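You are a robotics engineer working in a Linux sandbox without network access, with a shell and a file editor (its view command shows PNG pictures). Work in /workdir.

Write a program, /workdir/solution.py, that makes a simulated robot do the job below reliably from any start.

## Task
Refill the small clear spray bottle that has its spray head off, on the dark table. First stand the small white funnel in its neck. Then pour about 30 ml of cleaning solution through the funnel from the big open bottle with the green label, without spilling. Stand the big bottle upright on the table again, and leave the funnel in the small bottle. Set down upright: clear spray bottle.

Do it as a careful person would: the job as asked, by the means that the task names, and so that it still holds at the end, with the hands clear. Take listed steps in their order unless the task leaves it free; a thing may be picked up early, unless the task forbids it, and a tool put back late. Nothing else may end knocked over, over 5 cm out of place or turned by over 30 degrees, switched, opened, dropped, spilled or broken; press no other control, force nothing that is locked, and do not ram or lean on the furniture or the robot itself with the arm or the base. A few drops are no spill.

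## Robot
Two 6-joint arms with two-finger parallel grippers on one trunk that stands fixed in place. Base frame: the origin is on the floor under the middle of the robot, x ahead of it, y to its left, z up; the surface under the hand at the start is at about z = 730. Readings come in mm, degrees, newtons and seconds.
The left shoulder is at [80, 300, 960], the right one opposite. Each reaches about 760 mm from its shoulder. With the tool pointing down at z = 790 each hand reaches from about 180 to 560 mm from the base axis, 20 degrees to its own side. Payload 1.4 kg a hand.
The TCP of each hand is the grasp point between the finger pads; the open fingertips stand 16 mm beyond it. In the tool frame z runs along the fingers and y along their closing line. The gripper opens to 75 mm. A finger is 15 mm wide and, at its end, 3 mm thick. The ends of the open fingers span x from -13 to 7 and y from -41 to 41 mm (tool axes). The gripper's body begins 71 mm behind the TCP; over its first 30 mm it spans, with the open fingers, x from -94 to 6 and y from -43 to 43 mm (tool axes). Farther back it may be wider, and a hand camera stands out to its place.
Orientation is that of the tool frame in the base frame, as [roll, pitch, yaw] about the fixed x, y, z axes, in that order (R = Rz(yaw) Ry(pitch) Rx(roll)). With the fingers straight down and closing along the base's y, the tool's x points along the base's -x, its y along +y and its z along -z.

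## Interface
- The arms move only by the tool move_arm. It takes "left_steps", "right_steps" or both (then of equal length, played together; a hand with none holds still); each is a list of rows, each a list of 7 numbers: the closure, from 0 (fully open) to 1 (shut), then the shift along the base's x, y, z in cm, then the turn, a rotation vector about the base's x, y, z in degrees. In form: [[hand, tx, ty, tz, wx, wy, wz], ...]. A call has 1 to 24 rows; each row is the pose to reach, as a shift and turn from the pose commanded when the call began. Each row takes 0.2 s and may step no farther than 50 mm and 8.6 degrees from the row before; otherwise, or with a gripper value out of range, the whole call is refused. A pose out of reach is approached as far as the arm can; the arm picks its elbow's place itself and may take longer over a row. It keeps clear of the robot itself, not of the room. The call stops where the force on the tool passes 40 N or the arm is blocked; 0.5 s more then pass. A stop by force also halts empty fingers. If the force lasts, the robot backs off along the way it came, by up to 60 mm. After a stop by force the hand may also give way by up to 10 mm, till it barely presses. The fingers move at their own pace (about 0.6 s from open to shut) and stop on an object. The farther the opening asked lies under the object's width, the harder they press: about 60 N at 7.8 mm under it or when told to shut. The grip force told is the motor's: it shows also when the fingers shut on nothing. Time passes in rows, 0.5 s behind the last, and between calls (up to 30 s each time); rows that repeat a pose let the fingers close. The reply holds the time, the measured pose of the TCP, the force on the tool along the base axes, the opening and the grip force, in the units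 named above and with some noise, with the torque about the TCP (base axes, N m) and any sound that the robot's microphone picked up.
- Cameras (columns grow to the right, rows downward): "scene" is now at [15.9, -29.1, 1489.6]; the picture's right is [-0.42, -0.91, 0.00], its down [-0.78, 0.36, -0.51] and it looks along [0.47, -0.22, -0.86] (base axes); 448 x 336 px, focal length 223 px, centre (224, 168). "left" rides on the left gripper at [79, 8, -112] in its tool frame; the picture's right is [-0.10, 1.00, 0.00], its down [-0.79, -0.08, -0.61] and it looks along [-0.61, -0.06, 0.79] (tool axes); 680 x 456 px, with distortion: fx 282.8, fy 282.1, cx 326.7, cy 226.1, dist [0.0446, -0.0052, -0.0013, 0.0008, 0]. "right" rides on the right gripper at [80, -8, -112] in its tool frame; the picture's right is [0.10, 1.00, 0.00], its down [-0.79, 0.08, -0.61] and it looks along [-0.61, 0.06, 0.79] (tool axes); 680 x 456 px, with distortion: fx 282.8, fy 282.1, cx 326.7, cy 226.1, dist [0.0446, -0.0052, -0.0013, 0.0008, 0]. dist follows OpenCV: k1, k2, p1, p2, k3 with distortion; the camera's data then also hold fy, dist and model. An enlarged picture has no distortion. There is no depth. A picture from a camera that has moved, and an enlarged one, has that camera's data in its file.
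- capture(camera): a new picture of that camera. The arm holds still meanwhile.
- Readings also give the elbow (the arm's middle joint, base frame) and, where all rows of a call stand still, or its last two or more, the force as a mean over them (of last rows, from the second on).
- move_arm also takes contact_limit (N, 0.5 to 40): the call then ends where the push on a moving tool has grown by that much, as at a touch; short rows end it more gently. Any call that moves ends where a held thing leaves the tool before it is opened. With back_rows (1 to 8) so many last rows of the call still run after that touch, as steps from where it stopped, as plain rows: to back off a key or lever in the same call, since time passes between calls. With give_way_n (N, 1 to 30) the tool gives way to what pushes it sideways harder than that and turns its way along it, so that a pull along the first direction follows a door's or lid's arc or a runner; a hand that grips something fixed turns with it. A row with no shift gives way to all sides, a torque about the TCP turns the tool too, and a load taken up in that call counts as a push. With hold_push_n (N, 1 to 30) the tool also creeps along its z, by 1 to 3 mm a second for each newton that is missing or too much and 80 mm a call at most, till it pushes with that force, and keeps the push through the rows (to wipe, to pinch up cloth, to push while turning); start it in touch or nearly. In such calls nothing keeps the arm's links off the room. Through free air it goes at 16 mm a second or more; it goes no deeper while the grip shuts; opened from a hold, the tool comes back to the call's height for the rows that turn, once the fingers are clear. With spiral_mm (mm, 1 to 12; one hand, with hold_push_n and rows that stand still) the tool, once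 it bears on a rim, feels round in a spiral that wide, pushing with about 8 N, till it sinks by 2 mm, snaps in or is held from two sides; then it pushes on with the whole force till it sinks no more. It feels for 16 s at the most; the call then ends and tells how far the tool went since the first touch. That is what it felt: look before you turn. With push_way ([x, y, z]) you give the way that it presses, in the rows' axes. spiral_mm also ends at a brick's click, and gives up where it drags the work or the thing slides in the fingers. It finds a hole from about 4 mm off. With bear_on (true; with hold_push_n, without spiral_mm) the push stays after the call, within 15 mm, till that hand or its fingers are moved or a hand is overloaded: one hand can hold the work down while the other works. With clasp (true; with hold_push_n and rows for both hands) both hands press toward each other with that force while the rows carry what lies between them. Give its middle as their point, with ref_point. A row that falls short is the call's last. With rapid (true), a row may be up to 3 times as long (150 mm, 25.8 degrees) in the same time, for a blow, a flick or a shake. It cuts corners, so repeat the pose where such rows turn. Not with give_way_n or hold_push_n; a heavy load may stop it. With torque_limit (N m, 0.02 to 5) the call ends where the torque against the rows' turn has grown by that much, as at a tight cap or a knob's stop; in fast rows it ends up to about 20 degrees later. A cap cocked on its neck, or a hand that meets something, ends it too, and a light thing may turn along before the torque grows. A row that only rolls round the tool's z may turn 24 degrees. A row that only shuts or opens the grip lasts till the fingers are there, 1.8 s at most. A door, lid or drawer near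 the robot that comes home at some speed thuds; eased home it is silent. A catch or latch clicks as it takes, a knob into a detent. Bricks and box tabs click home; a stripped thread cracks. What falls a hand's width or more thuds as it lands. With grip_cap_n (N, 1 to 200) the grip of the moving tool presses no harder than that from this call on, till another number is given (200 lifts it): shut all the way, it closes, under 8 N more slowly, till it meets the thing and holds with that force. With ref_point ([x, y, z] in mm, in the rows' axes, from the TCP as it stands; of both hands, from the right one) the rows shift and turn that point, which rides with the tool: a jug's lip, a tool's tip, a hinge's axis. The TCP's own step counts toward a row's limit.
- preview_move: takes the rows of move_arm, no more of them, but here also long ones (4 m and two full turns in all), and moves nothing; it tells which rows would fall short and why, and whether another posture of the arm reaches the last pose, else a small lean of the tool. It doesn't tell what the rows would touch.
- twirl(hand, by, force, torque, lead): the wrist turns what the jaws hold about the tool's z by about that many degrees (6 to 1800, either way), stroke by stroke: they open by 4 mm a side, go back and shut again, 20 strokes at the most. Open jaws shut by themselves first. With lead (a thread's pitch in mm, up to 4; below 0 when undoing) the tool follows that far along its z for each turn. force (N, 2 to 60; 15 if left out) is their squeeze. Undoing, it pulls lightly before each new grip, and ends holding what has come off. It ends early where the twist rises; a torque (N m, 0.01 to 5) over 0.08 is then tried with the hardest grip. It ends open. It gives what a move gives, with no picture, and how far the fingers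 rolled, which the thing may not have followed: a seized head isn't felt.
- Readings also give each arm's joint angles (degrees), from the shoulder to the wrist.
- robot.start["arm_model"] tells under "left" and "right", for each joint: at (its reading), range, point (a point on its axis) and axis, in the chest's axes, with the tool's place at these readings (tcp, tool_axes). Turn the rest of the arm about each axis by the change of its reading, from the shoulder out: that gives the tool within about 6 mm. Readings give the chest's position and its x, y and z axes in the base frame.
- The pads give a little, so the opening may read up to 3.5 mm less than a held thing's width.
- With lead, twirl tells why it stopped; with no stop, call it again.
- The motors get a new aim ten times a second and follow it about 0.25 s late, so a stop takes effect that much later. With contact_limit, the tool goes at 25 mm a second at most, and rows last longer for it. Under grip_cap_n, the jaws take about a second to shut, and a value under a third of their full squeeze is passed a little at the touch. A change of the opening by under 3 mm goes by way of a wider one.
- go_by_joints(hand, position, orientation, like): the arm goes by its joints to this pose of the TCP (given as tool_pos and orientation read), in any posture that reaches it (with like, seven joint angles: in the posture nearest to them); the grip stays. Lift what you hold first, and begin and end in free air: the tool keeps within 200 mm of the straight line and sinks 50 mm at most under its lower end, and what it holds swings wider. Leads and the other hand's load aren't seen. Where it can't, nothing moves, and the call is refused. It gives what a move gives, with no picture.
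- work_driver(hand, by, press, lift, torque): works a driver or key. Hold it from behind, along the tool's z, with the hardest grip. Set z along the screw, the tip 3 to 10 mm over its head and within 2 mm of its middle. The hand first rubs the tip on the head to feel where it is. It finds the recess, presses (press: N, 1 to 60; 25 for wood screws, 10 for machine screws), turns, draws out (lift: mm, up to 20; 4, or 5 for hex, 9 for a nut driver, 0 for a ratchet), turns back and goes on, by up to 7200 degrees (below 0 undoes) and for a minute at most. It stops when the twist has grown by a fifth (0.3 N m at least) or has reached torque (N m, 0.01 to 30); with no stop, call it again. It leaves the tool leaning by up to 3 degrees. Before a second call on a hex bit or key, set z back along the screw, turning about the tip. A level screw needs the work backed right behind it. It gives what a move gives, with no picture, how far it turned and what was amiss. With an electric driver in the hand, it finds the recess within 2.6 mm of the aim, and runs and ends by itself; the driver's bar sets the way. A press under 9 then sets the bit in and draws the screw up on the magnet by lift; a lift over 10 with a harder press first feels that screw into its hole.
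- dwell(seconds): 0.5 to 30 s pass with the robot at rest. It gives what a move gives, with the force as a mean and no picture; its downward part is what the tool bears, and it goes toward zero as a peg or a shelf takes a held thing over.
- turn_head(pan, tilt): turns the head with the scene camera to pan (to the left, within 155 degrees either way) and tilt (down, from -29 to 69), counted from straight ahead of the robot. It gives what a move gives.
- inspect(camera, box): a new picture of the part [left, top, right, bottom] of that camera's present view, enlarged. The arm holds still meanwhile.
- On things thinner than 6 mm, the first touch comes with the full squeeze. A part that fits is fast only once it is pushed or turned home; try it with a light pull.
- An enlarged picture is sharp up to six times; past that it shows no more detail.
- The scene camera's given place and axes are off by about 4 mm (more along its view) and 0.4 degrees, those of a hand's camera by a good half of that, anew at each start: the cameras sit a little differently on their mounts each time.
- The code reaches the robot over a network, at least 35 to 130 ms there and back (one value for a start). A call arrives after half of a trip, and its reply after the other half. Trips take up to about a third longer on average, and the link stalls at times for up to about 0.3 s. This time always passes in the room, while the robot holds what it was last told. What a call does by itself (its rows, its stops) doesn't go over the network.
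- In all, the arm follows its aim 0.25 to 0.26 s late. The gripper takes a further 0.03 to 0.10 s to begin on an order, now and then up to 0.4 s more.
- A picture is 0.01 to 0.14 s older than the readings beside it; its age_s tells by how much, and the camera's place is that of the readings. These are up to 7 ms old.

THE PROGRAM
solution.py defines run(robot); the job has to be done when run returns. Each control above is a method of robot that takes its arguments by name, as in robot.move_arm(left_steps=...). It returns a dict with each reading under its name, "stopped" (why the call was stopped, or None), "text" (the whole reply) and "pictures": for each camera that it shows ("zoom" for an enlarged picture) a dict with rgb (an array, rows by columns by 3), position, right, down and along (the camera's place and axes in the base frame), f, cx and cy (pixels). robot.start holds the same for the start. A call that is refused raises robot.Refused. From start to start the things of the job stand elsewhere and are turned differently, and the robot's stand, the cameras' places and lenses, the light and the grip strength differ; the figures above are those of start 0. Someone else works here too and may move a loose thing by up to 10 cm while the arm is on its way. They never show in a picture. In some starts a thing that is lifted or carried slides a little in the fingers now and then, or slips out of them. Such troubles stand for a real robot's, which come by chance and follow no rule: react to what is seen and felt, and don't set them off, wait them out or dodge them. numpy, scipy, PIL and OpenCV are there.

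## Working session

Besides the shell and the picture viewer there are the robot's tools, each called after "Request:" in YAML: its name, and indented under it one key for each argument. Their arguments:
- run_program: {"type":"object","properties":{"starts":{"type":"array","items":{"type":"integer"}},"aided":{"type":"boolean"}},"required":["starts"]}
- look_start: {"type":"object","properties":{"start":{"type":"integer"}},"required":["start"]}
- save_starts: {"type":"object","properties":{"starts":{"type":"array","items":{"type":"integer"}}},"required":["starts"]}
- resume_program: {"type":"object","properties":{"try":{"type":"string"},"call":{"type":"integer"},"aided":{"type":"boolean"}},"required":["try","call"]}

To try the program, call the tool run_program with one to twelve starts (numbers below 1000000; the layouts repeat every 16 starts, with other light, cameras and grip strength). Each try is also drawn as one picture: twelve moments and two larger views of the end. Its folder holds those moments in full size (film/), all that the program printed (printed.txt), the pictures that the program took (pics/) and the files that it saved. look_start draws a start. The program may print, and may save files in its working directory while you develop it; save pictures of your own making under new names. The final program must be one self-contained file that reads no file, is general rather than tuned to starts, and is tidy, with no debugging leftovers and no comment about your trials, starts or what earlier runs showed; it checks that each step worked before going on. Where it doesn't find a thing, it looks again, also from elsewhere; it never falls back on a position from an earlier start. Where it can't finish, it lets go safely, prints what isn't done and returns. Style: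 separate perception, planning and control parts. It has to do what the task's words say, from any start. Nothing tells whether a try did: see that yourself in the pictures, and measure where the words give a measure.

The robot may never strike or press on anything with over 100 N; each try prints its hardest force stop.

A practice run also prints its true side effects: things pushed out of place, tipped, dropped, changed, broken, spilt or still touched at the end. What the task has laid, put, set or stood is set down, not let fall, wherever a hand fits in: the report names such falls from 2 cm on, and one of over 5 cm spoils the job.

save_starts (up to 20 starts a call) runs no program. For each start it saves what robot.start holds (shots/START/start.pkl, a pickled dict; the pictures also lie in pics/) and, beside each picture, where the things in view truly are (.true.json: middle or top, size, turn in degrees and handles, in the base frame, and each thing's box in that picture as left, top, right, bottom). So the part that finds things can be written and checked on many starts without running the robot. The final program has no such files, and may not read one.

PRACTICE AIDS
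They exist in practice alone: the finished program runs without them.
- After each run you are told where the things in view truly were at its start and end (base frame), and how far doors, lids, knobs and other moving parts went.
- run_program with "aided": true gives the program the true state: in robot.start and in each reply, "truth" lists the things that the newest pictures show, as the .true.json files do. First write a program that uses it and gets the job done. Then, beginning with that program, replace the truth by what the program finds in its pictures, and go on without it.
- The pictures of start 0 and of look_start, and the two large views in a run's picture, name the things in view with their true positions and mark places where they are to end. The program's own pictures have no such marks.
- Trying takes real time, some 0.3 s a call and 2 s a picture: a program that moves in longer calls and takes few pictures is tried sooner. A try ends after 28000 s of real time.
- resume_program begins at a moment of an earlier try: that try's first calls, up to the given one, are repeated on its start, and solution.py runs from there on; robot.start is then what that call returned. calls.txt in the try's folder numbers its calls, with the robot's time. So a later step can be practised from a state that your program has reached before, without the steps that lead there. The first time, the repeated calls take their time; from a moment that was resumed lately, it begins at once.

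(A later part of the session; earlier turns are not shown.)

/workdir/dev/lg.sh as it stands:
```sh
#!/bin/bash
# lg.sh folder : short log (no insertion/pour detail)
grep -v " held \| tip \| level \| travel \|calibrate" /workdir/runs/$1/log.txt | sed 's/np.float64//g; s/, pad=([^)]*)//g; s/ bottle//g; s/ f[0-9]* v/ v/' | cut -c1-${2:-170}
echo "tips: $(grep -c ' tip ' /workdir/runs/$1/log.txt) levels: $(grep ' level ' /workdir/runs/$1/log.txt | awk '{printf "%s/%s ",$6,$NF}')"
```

Request:
run_program:
  starts: [80,81,84,85,87,90,94,95]
  aided: true

```text
start 80: the program ran to its end; ended at 222 s after 171 calls; force stops 0; side effects: none; picture: runs/033_start80/film.png
truly, at the start (base frame, mm): small white funnel middle [412.0, -72.0, 760.0], turned 173.0 degrees; white-topped spray bottle middle [318.0, -72.0, 777.0], turned -176.0 degrees; solution bottle middle [583.0, -88.0, 808.0], turned 130.0 degrees; dark table top [600.0, 292.0, 730.0], turned 180.0 degrees; pink spray button middle [419.0, -181.0, 837.0], slid to -0.0 (shut 0.0, open 5.0); pink spray head middle [419.0, -181.0, 805.0], turned -140.0 degrees; purple spray button middle [476.0, -173.0, 837.0], slid to -0.0 (shut 0.0, open 5.0); white spray button middle [280.0, -197.0, 740.0], slid to -0.0 (shut 0.0, open 5.0); white spray head middle [309.0, -184.0, 740.0], turned 115.0 degrees; purple spray head middle [476.0, -173.0, 805.0], turned -30.0 degrees; pink-topped spray bottle middle [419.0, -181.0, 776.0], turned -140.0 degrees; dip tube of the white head middle [356.0, -164.0, 736.0], turned to 0.1 degrees (shut -32.0, open 32.0); dip tube of the pink head middle [422.0, -179.0, 756.0], turned to -0.1 degrees (shut -32.0, open 32.0); purple-topped spray bottle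 middle [476.0, -173.0, 776.0], turned -30.0 degrees; dip tube of the purple head middle [472.0, -175.0, 756.0], turned to -0.1 degrees (shut -32.0, open 32.0); blue spray button middle [470.0, 650.0, 837.0], slid to -0.0 (shut 0.0, open 5.0)
truly, at the end (base frame, mm): small white funnel middle [318.0, -72.0, 828.0], turned 144.0 degrees; white-topped spray bottle middle [318.0, -72.0, 777.0], turned -176.0 degrees; solution bottle middle [586.0, -92.0, 808.0], turned 131.0 degrees; dark table top [600.0, 292.0, 730.0], turned 180.0 degrees; pink spray button middle [419.0, -181.0, 837.0], slid to -0.0 (shut 0.0, open 5.0); pink spray head middle [419.0, -181.0, 805.0], turned -140.0 degrees; white spray head middle [309.0, -184.0, 740.0], turned 115.0 degrees; purple spray button middle [476.0, -173.0, 837.0], slid to -0.0 (shut 0.0, open 5.0); purple spray head middle [476.0, -173.0, 805.0], turned -30.0 degrees; pink-topped spray bottle middle [419.0, -181.0, 776.0], turned -140.0 degrees; dip tube of the white head middle [356.0, -164.0, 736.0], turned to 0.1 degrees (shut -32.0, open 32.0); dip tube of the pink head middle [422.0, -179.0, 756.0], turned to -0.1 degrees (shut -32.0, open 32.0); purple-topped spray bottle middle [476.0, -173.0, 776.0], turned -30.0 degrees; dip tube of the purple head middle [472.0, -175.0, 756.0], turned to -0.1 degrees (shut -32.0, open 32.0)
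truly, parts that move: pink spray button slides from 0 (shut) to 5 (open) mm: -0 at the start, -0 to -0 on the way, -0 at the end; purple spray button slides from 0 (shut) to 5 (open) mm: -0 at the start, -0 to -0 on the way, -0 at the end; white spray button slides from 0 (shut) to 5 (open) mm: -0 at the start, -0 to -0 on the way, -0 at the end; dip tube of the white head turns from -32 (shut) to 32 (open) degrees: 0.1 at the start, 0.1 to 0.1 on the way, 0.1 at the end; dip tube of the pink head turns from -32 (shut) to 32 (open) degrees: -0.1 at the start, -0.1 to -0.1 on the way, -0.1 at the end; dip tube of the purple head turns from -32 (shut) to 32 (open) degrees: -0.1 at the start, -0.1 to -0.1 on the way, -0.1 at the end; blue spray button slides from 0 (shut) to 5 (open) mm: -0 at the start, -0 to -0 on the way, -0 at the end; flip lid of the solution bottle turns from 0 (shut) to 150 (open) degrees: -0 at the start, -0 to -0 on the way, -0 at the end
Done: the funnel stands in the spray bottle, which holds about 27 ml.
real 698 cpu 72

start 81: the program ran to its end; ended at 511 s after 234 calls; force stops 0; side effects: none; picture: runs/033_start81/film.png
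truly, at the start (base frame, mm): small white funnel middle [311.0, -199.0, 760.0], turned 94.0 degrees; white-topped spray bottle middle [403.0, -244.0, 777.0], turned -152.0 degrees; solution bottle middle [678.0, -285.0, 808.0], turned -49.0 degrees; dark table top [600.0, 192.0, 730.0], turned -180.0 degrees; pink spray button middle [497.0, -281.0, 837.0], slid to -0.0 (shut 0.0, open 5.0); pink spray head middle [497.0, -281.0, 805.0], turned -140.0 degrees; white spray button middle [385.0, -331.0, 741.0], slid to -0.0 (shut 0.0, open 5.0); white spray head middle [415.0, -320.0, 740.0], turned -71.0 degrees; purple spray button middle [554.0, -273.0, 837.0], slid to -0.0 (shut 0.0, open 5.0); pink-topped spray bottle middle [497.0, -281.0, 776.0], turned -140.0 degrees; dip tube of the white head middle [464.0, -306.0, 737.0], turned to 0.0 degrees (shut -32.0, open 32.0); purple spray head middle [554.0, -273.0, 805.0], turned -30.0 degrees; blue spray button middle [470.0, 550.0, 837.0], slid to -0.0 (shut 0.0, open 5.0); dip tube of the pink head middle [500.0, -279.0, 756.0], turned to -0.1 degrees (shut -32.0, open 32.0); blue spray head middle [470.0, 550.0, 805.0], turned 0.0 degrees; purple-topped spray bottle middle [554.0, -273.0, 776.0], turned -30.0 degrees
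truly, at the end (base frame, mm): small white funnel middle [213.0, -254.0, 746.0], turned 109.0 degrees; white-topped spray bottle middle [403.0, -244.0, 777.0], turned -152.0 degrees; solution bottle middle [678.0, -285.0, 808.0], turned -49.0 degrees; dark table top [600.0, 192.0, 730.0], turned -180.0 degrees; pink spray button middle [497.0, -281.0, 837.0], slid to -0.0 (shut 0.0, open 5.0); pink spray head middle [497.0, -281.0, 805.0], turned -140.0 degrees; white spray button middle [385.0, -331.0, 741.0], slid to -0.0 (shut 0.0, open 5.0); white spray head middle [415.0, -320.0, 740.0], turned -71.0 degrees; purple spray button middle [554.0, -273.0, 837.0], slid to -0.0 (shut 0.0, open 5.0); pink-topped spray bottle middle [497.0, -281.0, 776.0], turned -140.0 degrees; dip tube of the white head middle [464.0, -306.0, 737.0], turned to 0.0 degrees (shut -32.0, open 32.0); purple spray head middle [554.0, -273.0, 805.0], turned -30.0 degrees; blue spray button middle [470.0, 550.0, 837.0], slid to -0.0 (shut 0.0, open 5.0); dip tube of the pink head middle [500.0, -279.0, 756.0], turned to -0.1 degrees (shut -32.0, open 32.0); blue spray head middle [470.0, 550.0, 805.0], turned 0.0 degrees
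truly, parts that move: pink spray button slides from 0 (shut) to 5 (open) mm: -0 at the start, -0 to -0 on the way, -0 at the end; white spray button slides from 0 (shut) to 5 (open) mm: -0 at the start, -0 to -0 on the way, -0 at the end; purple spray button slides from 0 (shut) to 5 (open) mm: -0 at the start, -0 to -0 on the way, -0 at the end; dip tube of the white head turns from -32 (shut) to 32 (open) degrees: 0 at the start, 0 to 0 on the way, 0 at the end; blue spray button slides from 0 (shut) to 5 (open) mm: -0 at the start, -0 to -0 on the way, -0 at the end; dip tube of the pink head turns from -32 (shut) to 32 (open) degrees: -0.1 at the start, -0.1 to -0.1 on the way, -0.1 at the end; dip tube of the purple head turns from -32 (shut) to 32 (open) degrees: -0.1 at the start, -0.1 to -0.1 on the way, -0.1 at the end
Trouble: the funnel isn't where it was.
Trouble: the funnel or a bottle can't be seen.
Trouble: the funnel or a bottle can't be seen.
Trouble: the funnel or a bottle can't be seen.
Trouble: the funnel or a bottle can't be seen.
Not done: the funnel isn't seen in the spray bottle; only 0 ml have been poured.
real 1128 cpu 473

start 84: the program ran to its end; ended at 353 s after 236 calls; force stops 0; side effects: none; picture: runs/033_start84/film.png
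truly, at the start (base frame, mm): small white funnel middle [348.0, -4.0, 760.0], turned 159.0 degrees; white-topped spray bottle middle [494.0, -319.0, 777.0], turned -149.0 degrees; solution bottle middle [787.0, -275.0, 808.0], turned -52.0 degrees; dark table top [600.0, 192.0, 730.0], turned 180.0 degrees; pink spray button middle [533.0, -227.0, 837.0], slid to -0.0 (shut 0.0, open 5.0); white spray button middle [420.0, -278.0, 740.0], slid to -0.0 (shut 0.0, open 5.0); white spray head middle [449.0, -268.0, 740.0], turned -70.0 degrees; pink spray head middle [533.0, -227.0, 805.0], turned -140.0 degrees; blue spray button middle [470.0, 550.0, 837.0], slid to -0.0 (shut 0.0, open 5.0); dip tube of the white head middle [499.0, -254.0, 739.0], turned to 0.1 degrees (shut -32.0, open 32.0); pink-topped spray bottle middle [533.0, -227.0, 776.0], turned -140.0 degrees; purple spray button middle [589.0, -218.0, 837.0], slid to -0.0 (shut 0.0, open 5.0); blue spray head middle [470.0, 550.0, 805.0], turned 0.0 degrees; purple spray head middle [589.0, -218.0, 805.0], turned -30.0 degrees; dip tube of the pink head middle [536.0, -225.0, 756.0], turned to -0.1 degrees (shut -32.0, open 32.0); blue-topped spray bottle middle [470.0, 550.0, 776.0], turned 0.0 degrees
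truly, at the end (base frame, mm): small white funnel middle [494.0, -319.0, 828.0], turned 110.0 degrees; white-topped spray bottle middle [494.0, -319.0, 777.0], turned -149.0 degrees; solution bottle middle [761.0, -272.0, 808.0], turned -53.0 degrees; dark table top [600.0, 192.0, 730.0], turned 180.0 degrees; white spray button middle [420.0, -278.0, 740.0], slid to -0.0 (shut 0.0, open 5.0); pink spray button middle [533.0, -227.0, 837.0], slid to -0.0 (shut 0.0, open 5.0); white spray head middle [449.0, -268.0, 740.0], turned -70.0 degrees; pink spray head middle [533.0, -227.0, 805.0], turned -140.0 degrees; blue spray button middle [470.0, 550.0, 837.0], slid to -0.0 (shut 0.0, open 5.0); blue spray head middle [470.0, 550.0, 805.0], turned 0.0 degrees; dip tube of the white head middle [499.0, -254.0, 739.0], turned to 0.1 degrees (shut -32.0, open 32.0)
truly, parts that move: pink spray button slides from 0 (shut) to 5 (open) mm: -0 at the start, -0 to -0 on the way, -0 at the end; white spray button slides from 0 (shut) to 5 (open) mm: -0 at the start, -0 to -0 on the way, -0 at the end; blue spray button slides from 0 (shut) to 5 (open) mm: -0 at the start, -0 to -0 on the way, -0 at the end; dip tube of the white head turns from -32 (shut) to 32 (open) degrees: 0.1 at the start, 0.1 to 0.1 on the way, 0.1 at the end; purple spray button slides from 0 (shut) to 5 (open) mm: -0 at the start, -0 to -0 on the way, -0 at the end; dip tube of the pink head turns from -32 (shut) to 32 (open) degrees: -0.1 at the start, -0.1 to -0.1 on the way, -0.1 at the end; dip tube of the purple head turns from -32 (shut) to 32 (open) degrees: -0.1 at the start, -0.1 to -0.1 on the way, -0.1 at the end; flip lid of the solution bottle turns from 0 (shut) to 150 (open) degrees: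 -0 at the start, -0 to -0 on the way, -0 at the end
Trouble: the spray bottle has been moved.
Done: the funnel stands in the spray bottle, which holds about 30 ml.
real 922 cpu 91

start 85: the program ran to its end; ended at 538 s after 292 calls; force stops 0; side effects: none; picture: runs/033_start85/film.png
truly, at the start (base frame, mm): small white funnel middle [404.0, -175.0, 760.0], turned 34.0 degrees; white-topped spray bottle middle [468.0, -337.0, 777.0], turned -92.0 degrees; solution bottle middle [686.0, -351.0, 808.0], turned 37.0 degrees; dark table top [600.0, 192.0, 730.0], turned -180.0 degrees; pink spray button middle [452.0, -281.0, 837.0], slid to -0.0 (shut 0.0, open 5.0); pink spray head middle [452.0, -281.0, 805.0], turned -140.0 degrees; white spray button middle [319.0, -286.0, 740.0], slid to -0.0 (shut 0.0, open 5.0); white spray head middle [347.0, -272.0, 740.0], turned 116.0 degrees; purple spray button middle [509.0, -273.0, 837.0], slid to -0.0 (shut 0.0, open 5.0); pink-topped spray bottle middle [452.0, -281.0, 776.0], turned -140.0 degrees; purple spray head middle [509.0, -273.0, 805.0], turned -30.0 degrees; dip tube of the white head middle [393.0, -251.0, 736.0], turned to 0.1 degrees (shut -32.0, open 32.0); dip tube of the pink head middle [455.0, -279.0, 756.0], turned to -0.1 degrees (shut -32.0, open 32.0); blue spray button middle [470.0, 550.0, 837.0], slid to -0.0 (shut 0.0, open 5.0); blue spray head middle [470.0, 550.0, 805.0], turned 0.0 degrees; purple-topped spray bottle middle [509.0, -273.0, 776.0], turned -30.0 degrees
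truly, at the end (base frame, mm): small white funnel middle [296.0, -182.0, 745.0], turned 69.0 degrees; white-topped spray bottle middle [468.0, -337.0, 777.0], turned -92.0 degrees; solution bottle middle [686.0, -351.0, 808.0], turned 37.0 degrees; dark table top [600.0, 192.0, 730.0], turned -180.0 degrees; pink spray button middle [452.0, -281.0, 837.0], slid to -0.0 (shut 0.0, open 5.0); pink spray head middle [452.0, -281.0, 805.0], turned -140.0 degrees; white spray head middle [347.0, -272.0, 740.0], turned 116.0 degrees; purple spray button middle [509.0, -273.0, 837.0], slid to -0.0 (shut 0.0, open 5.0); purple spray head middle [509.0, -273.0, 805.0], turned -30.0 degrees; pink-topped spray bottle middle [452.0, -281.0, 776.0], turned -140.0 degrees; dip tube of the white head middle [393.0, -251.0, 736.0], turned to 0.1 degrees (shut -32.0, open 32.0); dip tube of the pink head middle [455.0, -279.0, 756.0], turned to -0.1 degrees (shut -32.0, open 32.0); purple-topped spray bottle middle [509.0, -273.0, 776.0], turned -30.0 degrees; blue spray button middle [470.0, 550.0, 837.0], slid to -0.0 (shut 0.0, open 5.0); dip tube of the purple head middle [505.0, -274.0, 756.0], turned to -0.1 degrees (shut -32.0, open 32.0); blue spray head middle [470.0, 550.0, 805.0], turned 0.0 degrees
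truly, parts that move: pink spray button slides from 0 (shut) to 5 (open) mm: -0 at the start, -0 to -0 on the way, -0 at the end; white spray button slides from 0 (shut) to 5 (open) mm: -0 at the start, -0 to -0 on the way, -0 at the end; purple spray button slides from 0 (shut) to 5 (open) mm: -0 at the start, -0 to -0 on the way, -0 at the end; dip tube of the white head turns from -32 (shut) to 32 (open) degrees: 0.1 at the start, 0.1 to 0.1 on the way, 0.1 at the end; dip tube of the pink head turns from -32 (shut) to 32 (open) degrees: -0.1 at the start, -0.1 to -0.1 on the way, -0.1 at the end; blue spray button slides from 0 (shut) to 5 (open) mm: -0 at the start, -0 to -0 on the way, -0 at the end; dip tube of the purple head turns from -32 (shut) to 32 (open) degrees: -0.1 at the start, -0.1 to -0.1 on the way, -0.1 at the end; flip lid of the solution bottle turns from 0 (shut) to 150 (open) degrees: -0 at the start, -0 to -0 on the way, -0 at the end
Trouble: the funnel isn't where it was.
Trouble: the spray bottle isn't where it was.
Trouble: the spray bottle isn't where it was.
Trouble: the spray bottle isn't where it was.
Trouble: the spray bottle isn't where it was.
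Trouble: the spray bottle isn't where it was.
Trouble: the spray bottle isn't where it was.
Trouble: the spray bottle isn't where it was.
Trouble: the spray bottle isn't where it was.
Trouble: the spray bottle isn't where it was.
Trouble: the spray bottle isn't where it was.
Trouble: the spray bottle isn't where it was.
Trouble: the spray bottle isn't where it was.
Trouble: the spray bottle isn't where it was.
Not done: the funnel isn't seen in the spray bottle; only 0 ml have been poured.
real 1065 cpu 144

start 87: the program ran to its end; ended at 195 s after 166 calls; force stops 0; side effects: none; picture: runs/033_start87/film.png
truly, at the start (base frame, mm): small white funnel middle [263.0, 68.0, 760.0], turned 57.0 degrees; white-topped spray bottle middle [399.0, -62.0, 777.0], turned 127.0 degrees; solution bottle middle [675.0, -236.0, 808.0], turned -28.0 degrees; dark table top [650.0, 242.0, 730.0], turned 180.0 degrees; pink spray button middle [464.0, -231.0, 837.0], slid to -0.0 (shut 0.0, open 5.0); pink spray head middle [464.0, -231.0, 805.0], turned -140.0 degrees; purple spray button middle [521.0, -223.0, 837.0], slid to -0.0 (shut 0.0, open 5.0); pink-topped spray bottle middle [464.0, -231.0, 776.0], turned -140.0 degrees; purple spray head middle [521.0, -223.0, 805.0], turned -30.0 degrees; white spray button middle [365.0, -319.0, 740.0], slid to -0.0 (shut 0.0, open 5.0); dip tube of the pink head middle [467.0, -229.0, 756.0], turned to -0.1 degrees (shut -32.0, open 32.0); white spray head middle [396.0, -312.0, 740.0], turned -77.0 degrees; purple-topped spray bottle middle [521.0, -223.0, 776.0], turned -30.0 degrees; dip tube of the purple head middle [517.0, -225.0, 756.0], turned to -0.1 degrees (shut -32.0, open 32.0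); blue spray button middle [520.0, 600.0, 837.0], slid to -0.0 (shut 0.0, open 5.0); blue spray head middle [520.0, 600.0, 805.0], turned 0.0 degrees
truly, at the end (base frame, mm): small white funnel middle [399.0, -62.0, 828.0], turned 12.0 degrees; white-topped spray bottle middle [399.0, -62.0, 777.0], turned 127.0 degrees; solution bottle middle [677.0, -239.0, 808.0], turned -29.0 degrees; dark table top [650.0, 242.0, 730.0], turned 180.0 degrees; pink spray button middle [464.0, -231.0, 837.0], slid to -0.0 (shut 0.0, open 5.0); pink spray head middle [464.0, -231.0, 805.0], turned -140.0 degrees; white spray button middle [365.0, -319.0, 740.0], slid to -0.0 (shut 0.0, open 5.0); white spray head middle [396.0, -312.0, 740.0], turned -77.0 degrees; purple spray button middle [521.0, -223.0, 837.0], slid to -0.0 (shut 0.0, open 5.0); pink-topped spray bottle middle [464.0, -231.0, 776.0], turned -140.0 degrees; purple spray head middle [521.0, -223.0, 805.0], turned -30.0 degrees; dip tube of the white head middle [445.0, -300.0, 744.0], turned to -0.3 degrees (shut -32.0, open 32.0); dip tube of the pink head middle [467.0, -229.0, 756.0], turned to -0.1 degrees (shut -32.0, open 32.0); purple-topped spray bottle middle [521.0, -223.0, 776.0], turned -30.0 degrees; dip tube of the purple head middle [517.0, -225.0, 756.0], turned to -0.1 degrees (shut -32.0, open 32.0)
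truly, parts that move: pink spray button slides from 0 (shut) to 5 (open) mm: -0 at the start, -0 to -0 on the way, -0 at the end; purple spray button slides from 0 (shut) to 5 (open) mm: -0 at the start, -0 to -0 on the way, -0 at the end; white spray button slides from 0 (shut) to 5 (open) mm: -0 at the start, -0 to -0 on the way, -0 at the end; dip tube of the pink head turns from -32 (shut) to 32 (open) degrees: -0.1 at the start, -0.1 to -0.1 on the way, -0.1 at the end; dip tube of the purple head turns from -32 (shut) to 32 (open) degrees: -0.1 at the start, -0.1 to -0.1 on the way, -0.1 at the end; blue spray button slides from 0 (shut) to 5 (open) mm: -0 at the start, -0 to -0 on the way, -0 at the end; dip tube of the white head turns from -32 (shut) to 32 (open) degrees: -0.3 at the start, -0.3 to -0.3 on the way, -0.3 at the end; flip lid of the solution bottle turns from 0 (shut) to 150 (open) degrees: -0 at the start, -0 to -0 on the way, -0 at the end
Done: the funnel stands in the spray bottle, which holds about 29 ml.
real 648 cpu 47

start 90: the program ran to its end; ended at 214 s after 171 calls; force stops 0; side effects: none; picture: runs/033_start90/film.png
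truly, at the start (base frame, mm): small white funnel middle [529.0, -3.0, 760.0], turned -111.0 degrees; white-topped spray bottle middle [537.0, -253.0, 777.0], turned -132.0 degrees; solution bottle middle [701.0, -279.0, 808.0], turned -96.0 degrees; dark table top [600.0, 292.0, 730.0], turned 180.0 degrees; white spray button middle [504.0, -234.0, 740.0], slid to -0.0 (shut 0.0, open 5.0); white spray head middle [533.0, -222.0, 740.0], turned -68.0 degrees; pink spray button middle [617.0, -181.0, 837.0], slid to -0.0 (shut 0.0, open 5.0); pink spray head middle [617.0, -181.0, 805.0], turned -140.0 degrees; dip tube of the white head middle [581.0, -206.0, 737.0], turned to 0.3 degrees (shut -32.0, open 32.0); pink-topped spray bottle middle [617.0, -181.0, 776.0], turned -140.0 degrees; blue spray button middle [470.0, 650.0, 837.0], slid to -0.0 (shut 0.0, open 5.0); dip tube of the pink head middle [620.0, -180.0, 756.0], turned to -0.1 degrees (shut -32.0, open 32.0); purple spray button middle [674.0, -173.0, 837.0], slid to -0.0 (shut 0.0, open 5.0); blue spray head middle [470.0, 650.0, 805.0], turned 0.0 degrees; purple spray head middle [674.0, -173.0, 805.0], turned -30.0 degrees
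truly, at the end (base frame, mm): small white funnel middle [537.0, -253.0, 828.0], turned -138.0 degrees; white-topped spray bottle middle [537.0, -253.0, 777.0], turned -132.0 degrees; solution bottle middle [705.0, -277.0, 808.0], turned -95.0 degrees; dark table top [600.0, 292.0, 730.0], turned 180.0 degrees
truly, parts that move: white spray button slides from 0 (shut) to 5 (open) mm: -0 at the start, -0 to -0 on the way, -0 at the end; pink spray button slides from 0 (shut) to 5 (open) mm: -0 at the start, -0 to -0 on the way, -0 at the end; dip tube of the white head turns from -32 (shut) to 32 (open) degrees: 0.3 at the start, 0.3 to 0.3 on the way, 0.3 at the end; blue spray button slides from 0 (shut) to 5 (open) mm: -0 at the start, -0 to -0 on the way, -0 at the end; dip tube of the pink head turns from -32 (shut) to 32 (open) degrees: -0.1 at the start, -0.1 to -0.1 on the way, -0.1 at the end; purple spray button slides from 0 (shut) to 5 (open) mm: -0 at the start, -0 to -0 on the way, -0 at the end; dip tube of the purple head turns from -32 (shut) to 32 (open) degrees: -0.1 at the start, -0.1 to -0.1 on the way, -0.1 at the end; flip lid of the solution bottle turns from 0 (shut) to 150 (open) degrees: -0 at the start, -0 to -0 on the way, -0 at the end
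Done: the funnel stands in the spray bottle, which holds about 31 ml.
real 698 cpu 65

start 94: the program ran to its end; ended at 207 s after 194 calls; force stops 0; side effects: none; picture: runs/033_start94/film.png
truly, at the start (base frame, mm): small white funnel middle [480.0, -115.0, 760.0], turned 177.0 degrees; white-topped spray bottle middle [515.0, -209.0, 777.0], turned -49.0 degrees; solution bottle middle [737.0, -209.0, 808.0], turned -90.0 degrees; dark table top [600.0, 242.0, 730.0], turned 180.0 degrees; white spray button middle [421.0, -333.0, 741.0], slid to -0.0 (shut 0.0, open 5.0); white spray head middle [453.0, -327.0, 740.0], turned 99.0 degrees; purple spray button middle [589.0, -309.0, 837.0], slid to -0.0 (shut 0.0, open 5.0); pink-topped spray bottle middle [534.0, -318.0, 776.0], turned -140.0 degrees; dip tube of the white head middle [502.0, -314.0, 738.0], turned to -0.0 degrees (shut -32.0, open 32.0); blue spray button middle [470.0, 600.0, 837.0], slid to -0.0 (shut 0.0, open 5.0); purple spray head middle [589.0, -309.0, 805.0], turned -30.0 degrees; dip tube of the pink head middle [537.0, -316.0, 756.0], turned to -0.0 degrees (shut -32.0, open 32.0); blue spray head middle [470.0, 600.0, 805.0], turned 0.0 degrees; purple-topped spray bottle middle [589.0, -309.0, 776.0], turned -30.0 degrees; blue-topped spray bottle middle [470.0, 600.0, 776.0], turned 0.0 degrees; dip tube of the purple head middle [585.0, -311.0, 756.0], turned to -0.1 degrees (shut -32.0, open 32.0)
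truly, at the end (base frame, mm): small white funnel middle [515.0, -209.0, 828.0], turned 177.0 degrees; white-topped spray bottle middle [515.0, -209.0, 777.0], turned -49.0 degrees; solution bottle middle [737.0, -210.0, 808.0], turned -93.0 degrees; dark table top [600.0, 242.0, 730.0], turned 180.0 degrees; pink spray button middle [534.0, -318.0, 837.0], slid to -0.0 (shut 0.0, open 5.0); white spray button middle [421.0, -333.0, 741.0], slid to -0.0 (shut 0.0, open 5.0); white spray head middle [453.0, -327.0, 740.0], turned 99.0 degrees; pink spray head middle [534.0, -318.0, 805.0], turned -140.0 degrees; purple spray button middle [589.0, -309.0, 837.0], slid to -0.0 (shut 0.0, open 5.0); pink-topped spray bottle middle [534.0, -318.0, 776.0], turned -140.0 degrees; dip tube of the white head middle [502.0, -314.0, 738.0], turned to -0.0 degrees (shut -32.0, open 32.0)
truly, parts that move: white spray button slides from 0 (shut) to 5 (open) mm: -0 at the start, -0 to -0 on the way, -0 at the end; purple spray button slides from 0 (shut) to 5 (open) mm: -0 at the start, -0 to -0 on the way, -0 at the end; dip tube of the white head turns from -32 (shut) to 32 (open) degrees: -0 at the start, -0 to -0 on the way, -0 at the end; blue spray button slides from 0 (shut) to 5 (open) mm: -0 at the start, -0 to -0 on the way, -0 at the end; dip tube of the pink head turns from -32 (shut) to 32 (open) degrees: -0 at the start, -0 to -0 on the way, -0 at the end; dip tube of the purple head turns from -32 (shut) to 32 (open) degrees: -0.1 at the start, -0.1 to -0.1 on the way, -0.1 at the end; pink spray button slides from 0 (shut) to 5 (open) mm: -0 at the start, -0 to -0 on the way, -0 at the end; flip lid of the solution bottle turns from 0 (shut) to 150 (open) degrees: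 -0 at the start, -0 to -0 on the way, -0 at the end
Done: the funnel stands in the spray bottle, which holds about 46 ml.
real 728 cpu 52

start 95: the program ran to its end; ended at 328 s after 253 calls; force stops 0; side effects: none; picture: runs/033_start95/film.png
truly, at the start (base frame, mm): small white funnel middle [373.0, -209.0, 760.0], turned 146.0 degrees; white-topped spray bottle middle [409.0, -364.0, 777.0], turned 30.0 degrees; solution bottle middle [740.0, -258.0, 808.0], turned 37.0 degrees; dark table top [650.0, 192.0, 730.0], turned -180.0 degrees; dip tube of the white head middle [313.0, -395.0, 737.0], turned to 0.3 degrees (shut -32.0, open 32.0); white spray head middle [352.0, -362.0, 740.0], turned 132.0 degrees; white spray button middle [375.0, -341.0, 740.0], slid to -0.0 (shut 0.0, open 5.0); pink spray button middle [583.0, -333.0, 837.0], slid to -0.0 (shut 0.0, open 5.0); blue spray button middle [520.0, 550.0, 837.0], slid to -0.0 (shut 0.0, open 5.0); pink spray head middle [583.0, -333.0, 805.0], turned -140.0 degrees; blue spray head middle [520.0, 550.0, 805.0], turned 0.0 degrees; pink-topped spray bottle middle [583.0, -333.0, 776.0], turned -140.0 degrees; blue-topped spray bottle middle [520.0, 550.0, 776.0], turned 0.0 degrees; purple spray button middle [639.0, -324.0, 837.0], slid to -0.0 (shut 0.0, open 5.0); dip tube of the pink head middle [586.0, -331.0, 756.0], turned to -0.1 degrees (shut -32.0, open 32.0); purple spray head middle [639.0, -324.0, 805.0], turned -30.0 degrees
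truly, at the end (base frame, mm): small white funnel middle [410.0, -364.0, 828.0], turned -150.0 degrees; white-topped spray bottle middle [410.0, -364.0, 777.0], turned 30.0 degrees; solution bottle middle [740.0, -256.0, 808.0], turned 46.0 degrees; dark table top [650.0, 192.0, 730.0], turned -180.0 degrees; white spray head middle [352.0, -362.0, 740.0], turned 132.0 degrees; white spray button middle [375.0, -341.0, 740.0], slid to -0.0 (shut 0.0, open 5.0); pink spray button middle [583.0, -333.0, 837.0], slid to -0.0 (shut 0.0, open 5.0); pink spray head middle [583.0, -333.0, 805.0], turned -140.0 degrees
truly, parts that move: dip tube of the white head turns from -32 (shut) to 32 (open) degrees: 0.3 at the start, 0.3 to 0.3 on the way, 0.3 at the end; white spray button slides from 0 (shut) to 5 (open) mm: -0 at the start, -0 to -0 on the way, -0 at the end; pink spray button slides from 0 (shut) to 5 (open) mm: -0 at the start, -0 to -0 on the way, -0 at the end; blue spray button slides from 0 (shut) to 5 (open) mm: -0 at the start, -0 to -0 on the way, -0 at the end; purple spray button slides from 0 (shut) to 5 (open) mm: -0 at the start, -0 to -0 on the way, -0 at the end; dip tube of the pink head turns from -32 (shut) to 32 (open) degrees: -0.1 at the start, -0.1 to -0.1 on the way, -0.1 at the end; dip tube of the purple head turns from -32 (shut) to 32 (open) degrees: -0.1 at the start, -0.1 to -0.1 on the way, -0.1 at the end; flip lid of the solution bottle turns from 0 (shut) to 150 (open) degrees: -0 at the start, -0 to -0 on the way, -0 at the end
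Trouble: the funnel isn't where it was.
Trouble: the funnel won't go into the neck.
Done: the funnel stands in the spray bottle, which holds about 30 ml.
real 941 cpu 118
```

```bash
cd /workdir; for r in runs/033_*; do echo $r; grep ' level ' $r/log.txt | awk '{printf "%s:%s/%s ",$1,$6,$NF}'; echo; done; cat dev/sf.py; dev/lg.sh 033_start81; dev/lg.sh 033_start85 | head -40
```

```text
runs/033_start80
158.5:0.0/t72 160.1:0.0/t73 161.5:0.0/t74 162.9:0.0/t75 164.3:0.0/t76 165.8:0.0/t77 167.2:0.0/t78 168.5:0.0/t79 169.9:4.25/t80 171.2:8.25/t81 172.4:12.5/t81 173.6:19.0/t82 174.9:22.0/t82 176.1:29.75/t83 181.3:29.5/t74 
runs/033_start81

runs/033_start84
279.9:0.0/t71 281.6:0.0/t71 283.2:0.0/t72 284.8:0.0/t74 286.5:0.0/t75 288.2:0.0/t75 289.8:0.0/t76 291.4:0.0/t77 293.1:0.0/t78 294.8:0.0/t79 296.4:7.0/t80 297.8:9.75/t81 299.4:16.75/t82 300.9:23.0/t82 302.3:28.75/t83 307.7:33.0/t74 
runs/033_start85

runs/033_start87
132.8:0.0/t72 134.3:0.0/t73 135.8:0.0/t74 137.4:0.0/t75 138.9:0.0/t76 140.4:0.0/t77 142.0:0.0/t78 143.3:0.0/t79 144.8:0.0/t80 146.4:7.75/t81 147.9:13.0/t82 149.2:20.25/t82 150.5:27.5/t83 155.8:31.5/t74 
runs/033_start90
144.9:0.0/t70 146.3:0.0/t72 147.7:0.0/t73 149.1:0.0/t74 150.5:0.0/t74 151.9:0.0/t75 153.3:0.0/t76 154.7:0.0/t78 155.9:0.0/t79 157.2:0.0/t79 158.6:5.25/t80 159.9:13.5/t81 161.2:14.5/t81 162.5:20.75/t83 163.7:27.25/t83 164.9:31.5/t82 169.8:34.0/t75 
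runs/033_start94
135.0:0.0/t70 136.5:0.0/t71 137.7:0.0/t72 139.2:0.0/t73 140.4:0.0/t74 141.9:0.0/t74 143.3:0.0/t76 144.8:0.0/t76 146.2:0.0/t77 147.6:0.0/t78 149.1:0.0/t79 150.5:7.75/t81 151.9:13.0/t81 153.2:18.0/t82 154.5:21.25/t79 156.8:27.5/t83 158.6:41.5/t85 163.8:48.25/t77 
runs/033_start95
258.2:0.0/t74 259.7:0.0/t75 261.2:0.0/t75 262.7:0.0/t76 264.3:0.0/t75 265.8:0.0/t75 267.3:0.0/t76 269.0:0.0/t77 270.5:0.0/t78 272.0:0.0/t79 273.5:0.0/t80 275.0:8.0/t81 276.6:14.25/t81 277.9:17.25/t82 279.2:23.25/t82 280.5:29.5/t83 286.0:33.25/t75 
# sf.py run cols width idx...  : show fits (idx) or views (vN)
exec(open('/workdir/dev/vis.py').read())
L=loadlog(sys.argv[1]); ims=[]
for a in sys.argv[4:]:
    if a[0]=='v':
        v=getview(L,int(a[1:])); v.hidden[:]=0; ims.append(draw(v,[],1.3,a+' t%.0f'%L['views'][int(a[1:])]['t']))
    else: ims+=showfits(L,[int(a)])
mont(ims,int(sys.argv[2]),int(sys.argv[3]))
  6.6 #13 v2 survey [('solution', [676.0, -284.0]), ('spray', [401.0, -244.0]), ('capped', [552.0, -272.0]), ('capped', [496.0, -280.0]), ('funnel', [310.0, -199.0])]
  6.6 #13 v2 plan ['right', '27 Grip(yaw=(45), pitch=70, height=57.0)', '28 15']
 25.2 #17 v4 sight right funnel [ 312.2 -190.5  730.4] [ 1.  -0.9] s1.00 m0.68 F[311, -199, 760] t0
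Trouble: the funnel isn't where it was.
Trouble: the funnel or a can't be seen.
Trouble: the funnel or a can't be seen.
Trouble: the funnel or a can't be seen.
Trouble: the funnel or a can't be seen.
Not done: the funnel isn't seen in the spray; only 0 ml have been poured.
tips: 0 levels: 
  6.5 #10 v2 survey [('capped', [456.0, -280.0]), ('capped', [513.0, -272.0]), ('spray', [471.0, -336.0]), ('solution', [692.0, -351.0]), ('funnel', [408.0, -174.0])]
  6.5 #10 v2 plan ['right', '25 Grip(yaw=(15), pitch=80, height=57.0)', '22 -105']
 22.9 #14 v4 sight right funnel [ 402.4 -172.7  729.9] [ 1.5 -0.2] s1.00 m0.96 F[404, -175, 760] t0
Trouble: the funnel isn't where it was.
 32.7 #27 v8 survey [('funnel', [274.0, -180.0]), ('capped', [513.0, -272.0]), ('capped', [456.0, -280.0]), ('spray', [471.0, -336.0]), ('solution', [692.0, -351.0])]
 32.7 #27 v8 plan ['right', '6 Grip(yaw=(2.5845290392139786), pitch=40, height=57.0)', '19 -30']
 61.3 #29 v9 sight right funnel [ 267.1 -178.9  738.1] [53.9  1.3] s1.00 m0.94 F[299, -179, 746] t69
 63.7 #31 v10 sight right funnel [ 267.7 -179.   737.8] [53.9  1.3] s1.00 m0.96 F[299, -179, 746] t69
 65.4 #33 v11 sight right funnel [ 268.3 -178.6  738.1] [53.8  1.2] s1.00 m0.94 F[299, -179, 746] t69
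 67.0 #35 v12 sight right funnel [ 268.5 -179.3  737.8] [53.8  1.2] s1.00 m0.97 F[299, -179, 746] t69
Trouble: the spray isn't where it was.
104.6 #60 v19 survey [('capped', [513.0, -272.0]), ('spray', [471.0, -336.0]), ('capped', [456.0, -280.0]), ('solution', [692.0, -351.0])]
Trouble: the spray isn't where it was.
135.8 #78 v25 survey [('capped', [513.0, -272.0]), ('spray', [471.0, -336.0]), ('capped', [456.0, -280.0]), ('solution', [692.0, -351.0])]
Trouble: the spray isn't where it was.
171.0 #97 v31 survey [('capped', [513.0, -272.0]), ('spray', [471.0, -336.0]), ('capped', [456.0, -280.0]), ('solution', [692.0, -351.0])]
Trouble: the spray isn't where it was.
205.1 #116 v37 survey [('capped', [513.0, -272.0]), ('spray', [471.0, -336.0]), ('capped', [456.0, -280.0]), ('solution', [692.0, -351.0])]
Trouble: the spray isn't where it was.
242.7 #136 v43 survey [('capped', [513.0, -272.0]), ('capped', [456.0, -280.0]), ('spray', [471.0, -336.0]), ('solution', [692.0, -351.0])]
Trouble: the spray isn't where it was.
276.6 #155 v49 survey [('capped', [513.0, -272.0]), ('capped', [456.0, -280.0]), ('spray', [471.0, -336.0]), ('solution', [692.0, -351.0])]
Trouble: the spray isn't where it was.
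310.6 #174 v55 survey [('capped', [513.0, -272.0]), ('capped', [456.0, -280.0]), ('spray', [471.0, -336.0]), ('solution', [692.0, -351.0])]
Trouble: the spray isn't where it was.
347.7 #194 v61 survey [('capped', [513.0, -272.0]), ('spray', [471.0, -336.0]), ('capped', [456.0, -280.0]), ('solution', [692.0, -351.0])]
Trouble: the spray isn't where it was.
381.6 #213 v67 survey [('capped', [513.0, -272.0]), ('capped', [456.0, -280.0]), ('spray', [471.0, -336.0]), ('solution', [692.0, -351.0])]
Trouble: the spray isn't where it was.
414.6 #232 v73 survey [('capped', [513.0, -272.0]), ('capped', [456.0, -280.0]), ('spray', [471.0, -336.0]), ('solution', [692.0, -351.0])]
Trouble: the spray isn't where it was.
448.2 #251 v79 survey [('capped', [513.0, -272.0]), ('capped', [456.0, -280.0]), ('spray', [471.0, -336.0]), ('solution', [692.0, -351.0])]
Trouble: the spray isn't where it was.
485.5 #271 v85 survey [('capped', [513.0, -272.0]), ('spray', [471.0, -336.0]), ('capped', [456.0, -280.0]), ('solution', [692.0, -351.0])]
Trouble: the spray isn't where it was.
Not done: the funnel isn't seen in the spray; only 0 ml have been poured.
tips: 52 levels: 
```

```bash
cd /workdir; cat dev/vis.py; grep -n "held\|level" runs/033_start94/log.txt | tail -22 | cut -c1-200; grep " tip \| held " runs/033_start85/log.txt | head -14 | cut -c1-200; python3 dev/sf.py 33:81 2 800 v7 v8 v13 v14
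```

```text
import json,pickle,glob,os,sys,time
exec(''.join(open(f).read() for f in sorted(glob.glob('/workdir/src/[a-y]_*.py'))))
np.set_printoptions(suppress=True,precision=2,linewidth=200)
def loadpic(f):
    p=json.load(open(f[:-4]+'.json')); p['rgb']=cv2.imread(f)[:,:,::-1]; return p
def draw(view,items,gain=1.6,label=''):
    im=np.clip(view.rgb[:,:,::-1]*gain,0,255).astype('u1').copy()
    im[view.hidden>0]=im[view.hidden>0]//2+np.uint8([40,0,0])
    for shape,place,col in items:
        P,N=shape.outline(view,place)
        for u in view.project(P):
            if np.abs(u).max()<3000: cv2.circle(im,(int(u[0]*16),int(u[1]*16)),14,col,-1,cv2.LINE_AA,4)
    cv2.putText(im,label,(3,14),0,0.5,(0,255,255),1)
    return im
def mont(ims,cols,w=600,out='/workdir/dev/m.png'):
    h=int(max(i.shape[0]*w/i.shape[1] for i in ims)); r=[]
    for i in ims:
        i=cv2.resize(i,(w,int(i.shape[0]*w/i.shape[1])),interpolation=cv2.INTER_AREA if i.shape[1]>w else cv2.INTER_CUBIC); r.append(np.pad(i,((0,h-i.shape[0]),(0,0),(0,0))))
    while len(r)%cols: r.append(np.zeros_like(r[0]))
    cv2.imwrite(out,np.vstack([np.hstack(r[i:i+cols]) for i in range(0,len(r),cols)]))
SH={s.name:s for s in list(globals().values()) if isinstance(s,Shape)}
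def loadlog(run):
    a=str(run).split(':'); d=glob.glob(f'/workdir/runs/{int(a[0]):03d}_start'+(a[1] if a[1:] else '*'))[0]; return pickle.load(open(d+'/log.pkl','rb'))
def getview(L,i,hidden=None):
    d=L['views'][i]; R=d['R']
    v=View(dict(rgb=cv2.imdecode(d['jpg'],1)[:,:,::-1],position=d['p'],right=R[:,0],down=R[:,1],along=R[:,2],f=d['f'],cx=d['centre'][0]+.5,cy=d['centre'][1]+.5))
    v.hidden=cv2.imdecode(d['hidden'] if hidden is None else hidden,0); return v
def fitshape(F):
    if F['shape']=='fingertips':
        s=Fingertips.__new__(Fingertips); s.points=F['tips']; s.place=Place(s.points.mean(0),UP); return s
    return SH[F['shape']]
def showfits(L,idx,gain=1.5):
    ims=[]
    for i in idx:
        F=L['fits'][i]; v=getview(L,F['view'],F['hidden'])
        ims.append(draw(v,[(fitshape(F),Place(F['foot'],F['axis']),(0,0,255))],gain,'f%d v%d t%.0f seen %.2f match %.2f'%(i,F['view'],L['views'][F['view']]['t'],F['seen'],F['match'])))
    return ims
75:144.8 #134 f204 v55 level 0.0 B[434, -168, 886] t76
76:146.2 #136 f206 v56 held [-1.9  0.2 -1.9] [-52.7   0.6 -22.6] s0.45 m0.90 open 61.7 49.3 | at [ 437.9 -169.4  889.2] t81.2 B[434, -168, 886] t77
77:146.2 #137 f206 v57 level 0.0 B[434, -168, 886] t77
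78:147.6 #139 f208 v58 held [-1.8  0.2 -2. ] [-52.7   0.7 -22.5] s0.45 m0.87 open 61.7 50.1 | at [ 439.2 -169.6  889.6] t82.2 B[435, -168, 887] t78
79:147.6 #140 f208 v59 level 0.0 B[435, -168, 887] t78
80:149.1 #142 f210 v60 held [-1.8  0.2 -2.1] [-52.7   0.8 -22.4] s0.45 m0.86 open 61.7 49.2 | at [ 438.9 -169.6  889.5] t83.3 B[435, -168, 886] t79
81:149.1 #143 f210 v61 level 0.0 B[435, -168, 886] t79
82:150.5 #145 f212 v62 held [-1.7  0.2 -2.2] [-52.7   0.8 -22.4] s0.45 m0.85 open 61.7 49.9 | at [ 438.8 -170.6  890.9] t84.6 B[436, -169, 887] t81
83:150.5 #146 f212 v63 level 7.75 B[436, -169, 887] t81
84:151.9 #148 f214 v64 held [-1.7  0.2 -2.2] [-52.7   0.8 -22.4] s0.44 m0.87 open 61.7 49.2 | at [ 438.2 -170.   891.3] t85.3 B[435, -168, 888] t81
85:151.9 #149 f214 v65 level 13.0 B[435, -168, 888] t81
86:153.2 #151 f216 v66 held [-1.7  0.2 -2.1] [-52.7   0.8 -22.5] s0.42 m0.86 open 61.7 49.3 | at [ 438.3 -169.8  891.7] t85.5 B[435, -168, 888] t82
87:153.2 #152 f216 v67 level 18.0 B[435, -168, 888] t82
88:154.5 #154 f218 v68 held [-1.5  0.1 -2.7] [-50.8   0.6 -26.5] s0.45 m0.86 open 61.3 48.7 | at [ 438.7 -169.7  893.1] t82.3 B[436, -168, 889] t79
89:154.5 #155 f218 v69 level 21.25 B[436, -168, 889] t79
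90:156.8 #157 f220 v70 held [-0.8 -0.2 -3.7] [-49.9   0.1 -28.1] s0.44 m0.97 open 61.3 48.9 | at [ 438.4 -169.9  893.7] t85.4 B[436, -167, 888] t83
91:156.8 #158 f220 v71 level 27.5 B[436, -167, 888] t83
92:158.6 #160 f222 v72 held [-0.7 -0.3 -4. ] [-49.7   0.  -28.4] s0.44 m0.97 open 61.3 48.8 | at [ 438.7 -167.8  894.3] t87.1 B[437, -167, 888] t85
93:158.6 #161 f222 v73 level 41.5 B[437, -167, 888] t85
94:163.8 #164 f222 v74 level 48.25 B[435, -167, 882] t77
96:177.9 #169 f224 v75 held [ 3.  -0.  -1.1] [-49.5  -0.  -28.8] s0.42 m0.96 open 61.3 48.0 | at [ 690.3 -185.9  950.3] t5.7 B[687, -186, 948] t7
98:182.1 #171 f226 v76 held [ 5.1 -0.1 -0.1] [-49.2  -0.1 -29.4] s0.36 m0.98 open 61.3 48.9 | at [ 744.6 -212.   853.5] t4.1 B[740, -209, 852] t1
 70.8 #38 f81 v13 held [-6.3  0.2  4.9] [-43.6  -0.1 -37.2] s0.84 m0.97 open 50.7 10.9 | at [ 296.5 -178.3  746.6] t69.8 F[298, -179, 746] t69
 81.8 #43 f83 v14 held [-5.9  0.1  4.4] [-43.7  -0.2 -37.1] s0.84 m0.93 open 50.7 11.0 | at [ 471.  -334.5  887.8] t0.4 F[469, -334, 888] t1
 81.8 #43 f86 v14 tip [-0.2  3.4 34.4] a-1.9 small [ 469.9 -335.7  729.4] [ 0.5 -0.9] s0.16 m0.96 S[468, -337, 777] t0
 85.4 #45 f88 v15 held [-5.6  0.1  4.1] [-43.8  -0.3 -36.9] s0.83 m0.96 open 50.7 10.9 | at [ 469.8 -336.4  884.3] t0.6 F[468, -336, 884] t1
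 85.4 #45 f91 v15 tip [-8.1 -2.9 33.9] a-8.6 small [ 470.6 -334.4  726.1] [3.2 0.4] s0.21 m0.87 S[468, -337, 777] t0
 92.9 #48 f93 v16 held [-5.7  0.1  4.2] [-43.7  -0.1 -37. ] s0.83 m0.87 open 50.7 10.7 | at [ 469.8 -335.6  886. ] t0.4 F[470, -334, 885] t0
 92.9 #48 f96 v16 tip [ 2.   4.  32.1] a-4.0 small [ 468.  -340.9  730. ] [-0.2  0.7] s0.22 m0.96 S[468, -337, 777] t0
 97.3 #50 f98 v17 held [-5.8  0.2  4.5] [-43.7  -0.2 -37.1] s0.84 m0.96 open 50.7 10.6 | at [ 470.7 -335.4  885.8] t0.5 F[468, -334, 886] t1
 97.3 #50 f101 v17 tip [ 0.   2.9 31.8] a-1.4 small [ 469.7 -336.7  730. ] [ 0.3 -0.7] s0.18 m0.96 S[468, -337, 777] t0
115.3 #62 f120 v20 held [-6.   0.3  4.8] [-43.8  -0.1 -36.9] s0.84 m0.81 open 50.7 11.0 | at [ 468.3 -335.9  882.5] t1.0 F[466, -336, 883] t1
115.3 #62 f123 v20 tip [-1.9  1.  28.3] a-1.9 small [ 468.5 -335.5  730.2] [ 0.6 -0.7] s0.22 m0.97 S[468, -337, 777] t0
118.9 #64 f125 v21 held [-5.4  0.1  4. ] [-43.8  -0.2 -36.9] s0.83 m0.97 open 50.7 10.5 | at [ 469.2 -336.9  884. ] t0.8 F[469, -337, 884] t1
118.9 #64 f128 v21 tip [ 0.1 -1.4 29.8] a-0.9 small [ 465.5 -335.8  730.3] [1.5 0.1] s0.21 m0.89 S[468, -337, 777] t0
124.9 #66 f130 v22 held [-5.5  0.1  4.1] [-43.8  -0.2 -37. ] s0.83 m0.93 open 50.7 11.1 | at [ 469.2 -336.2  884.9] t0.5 F[467, -336, 885] t1
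```

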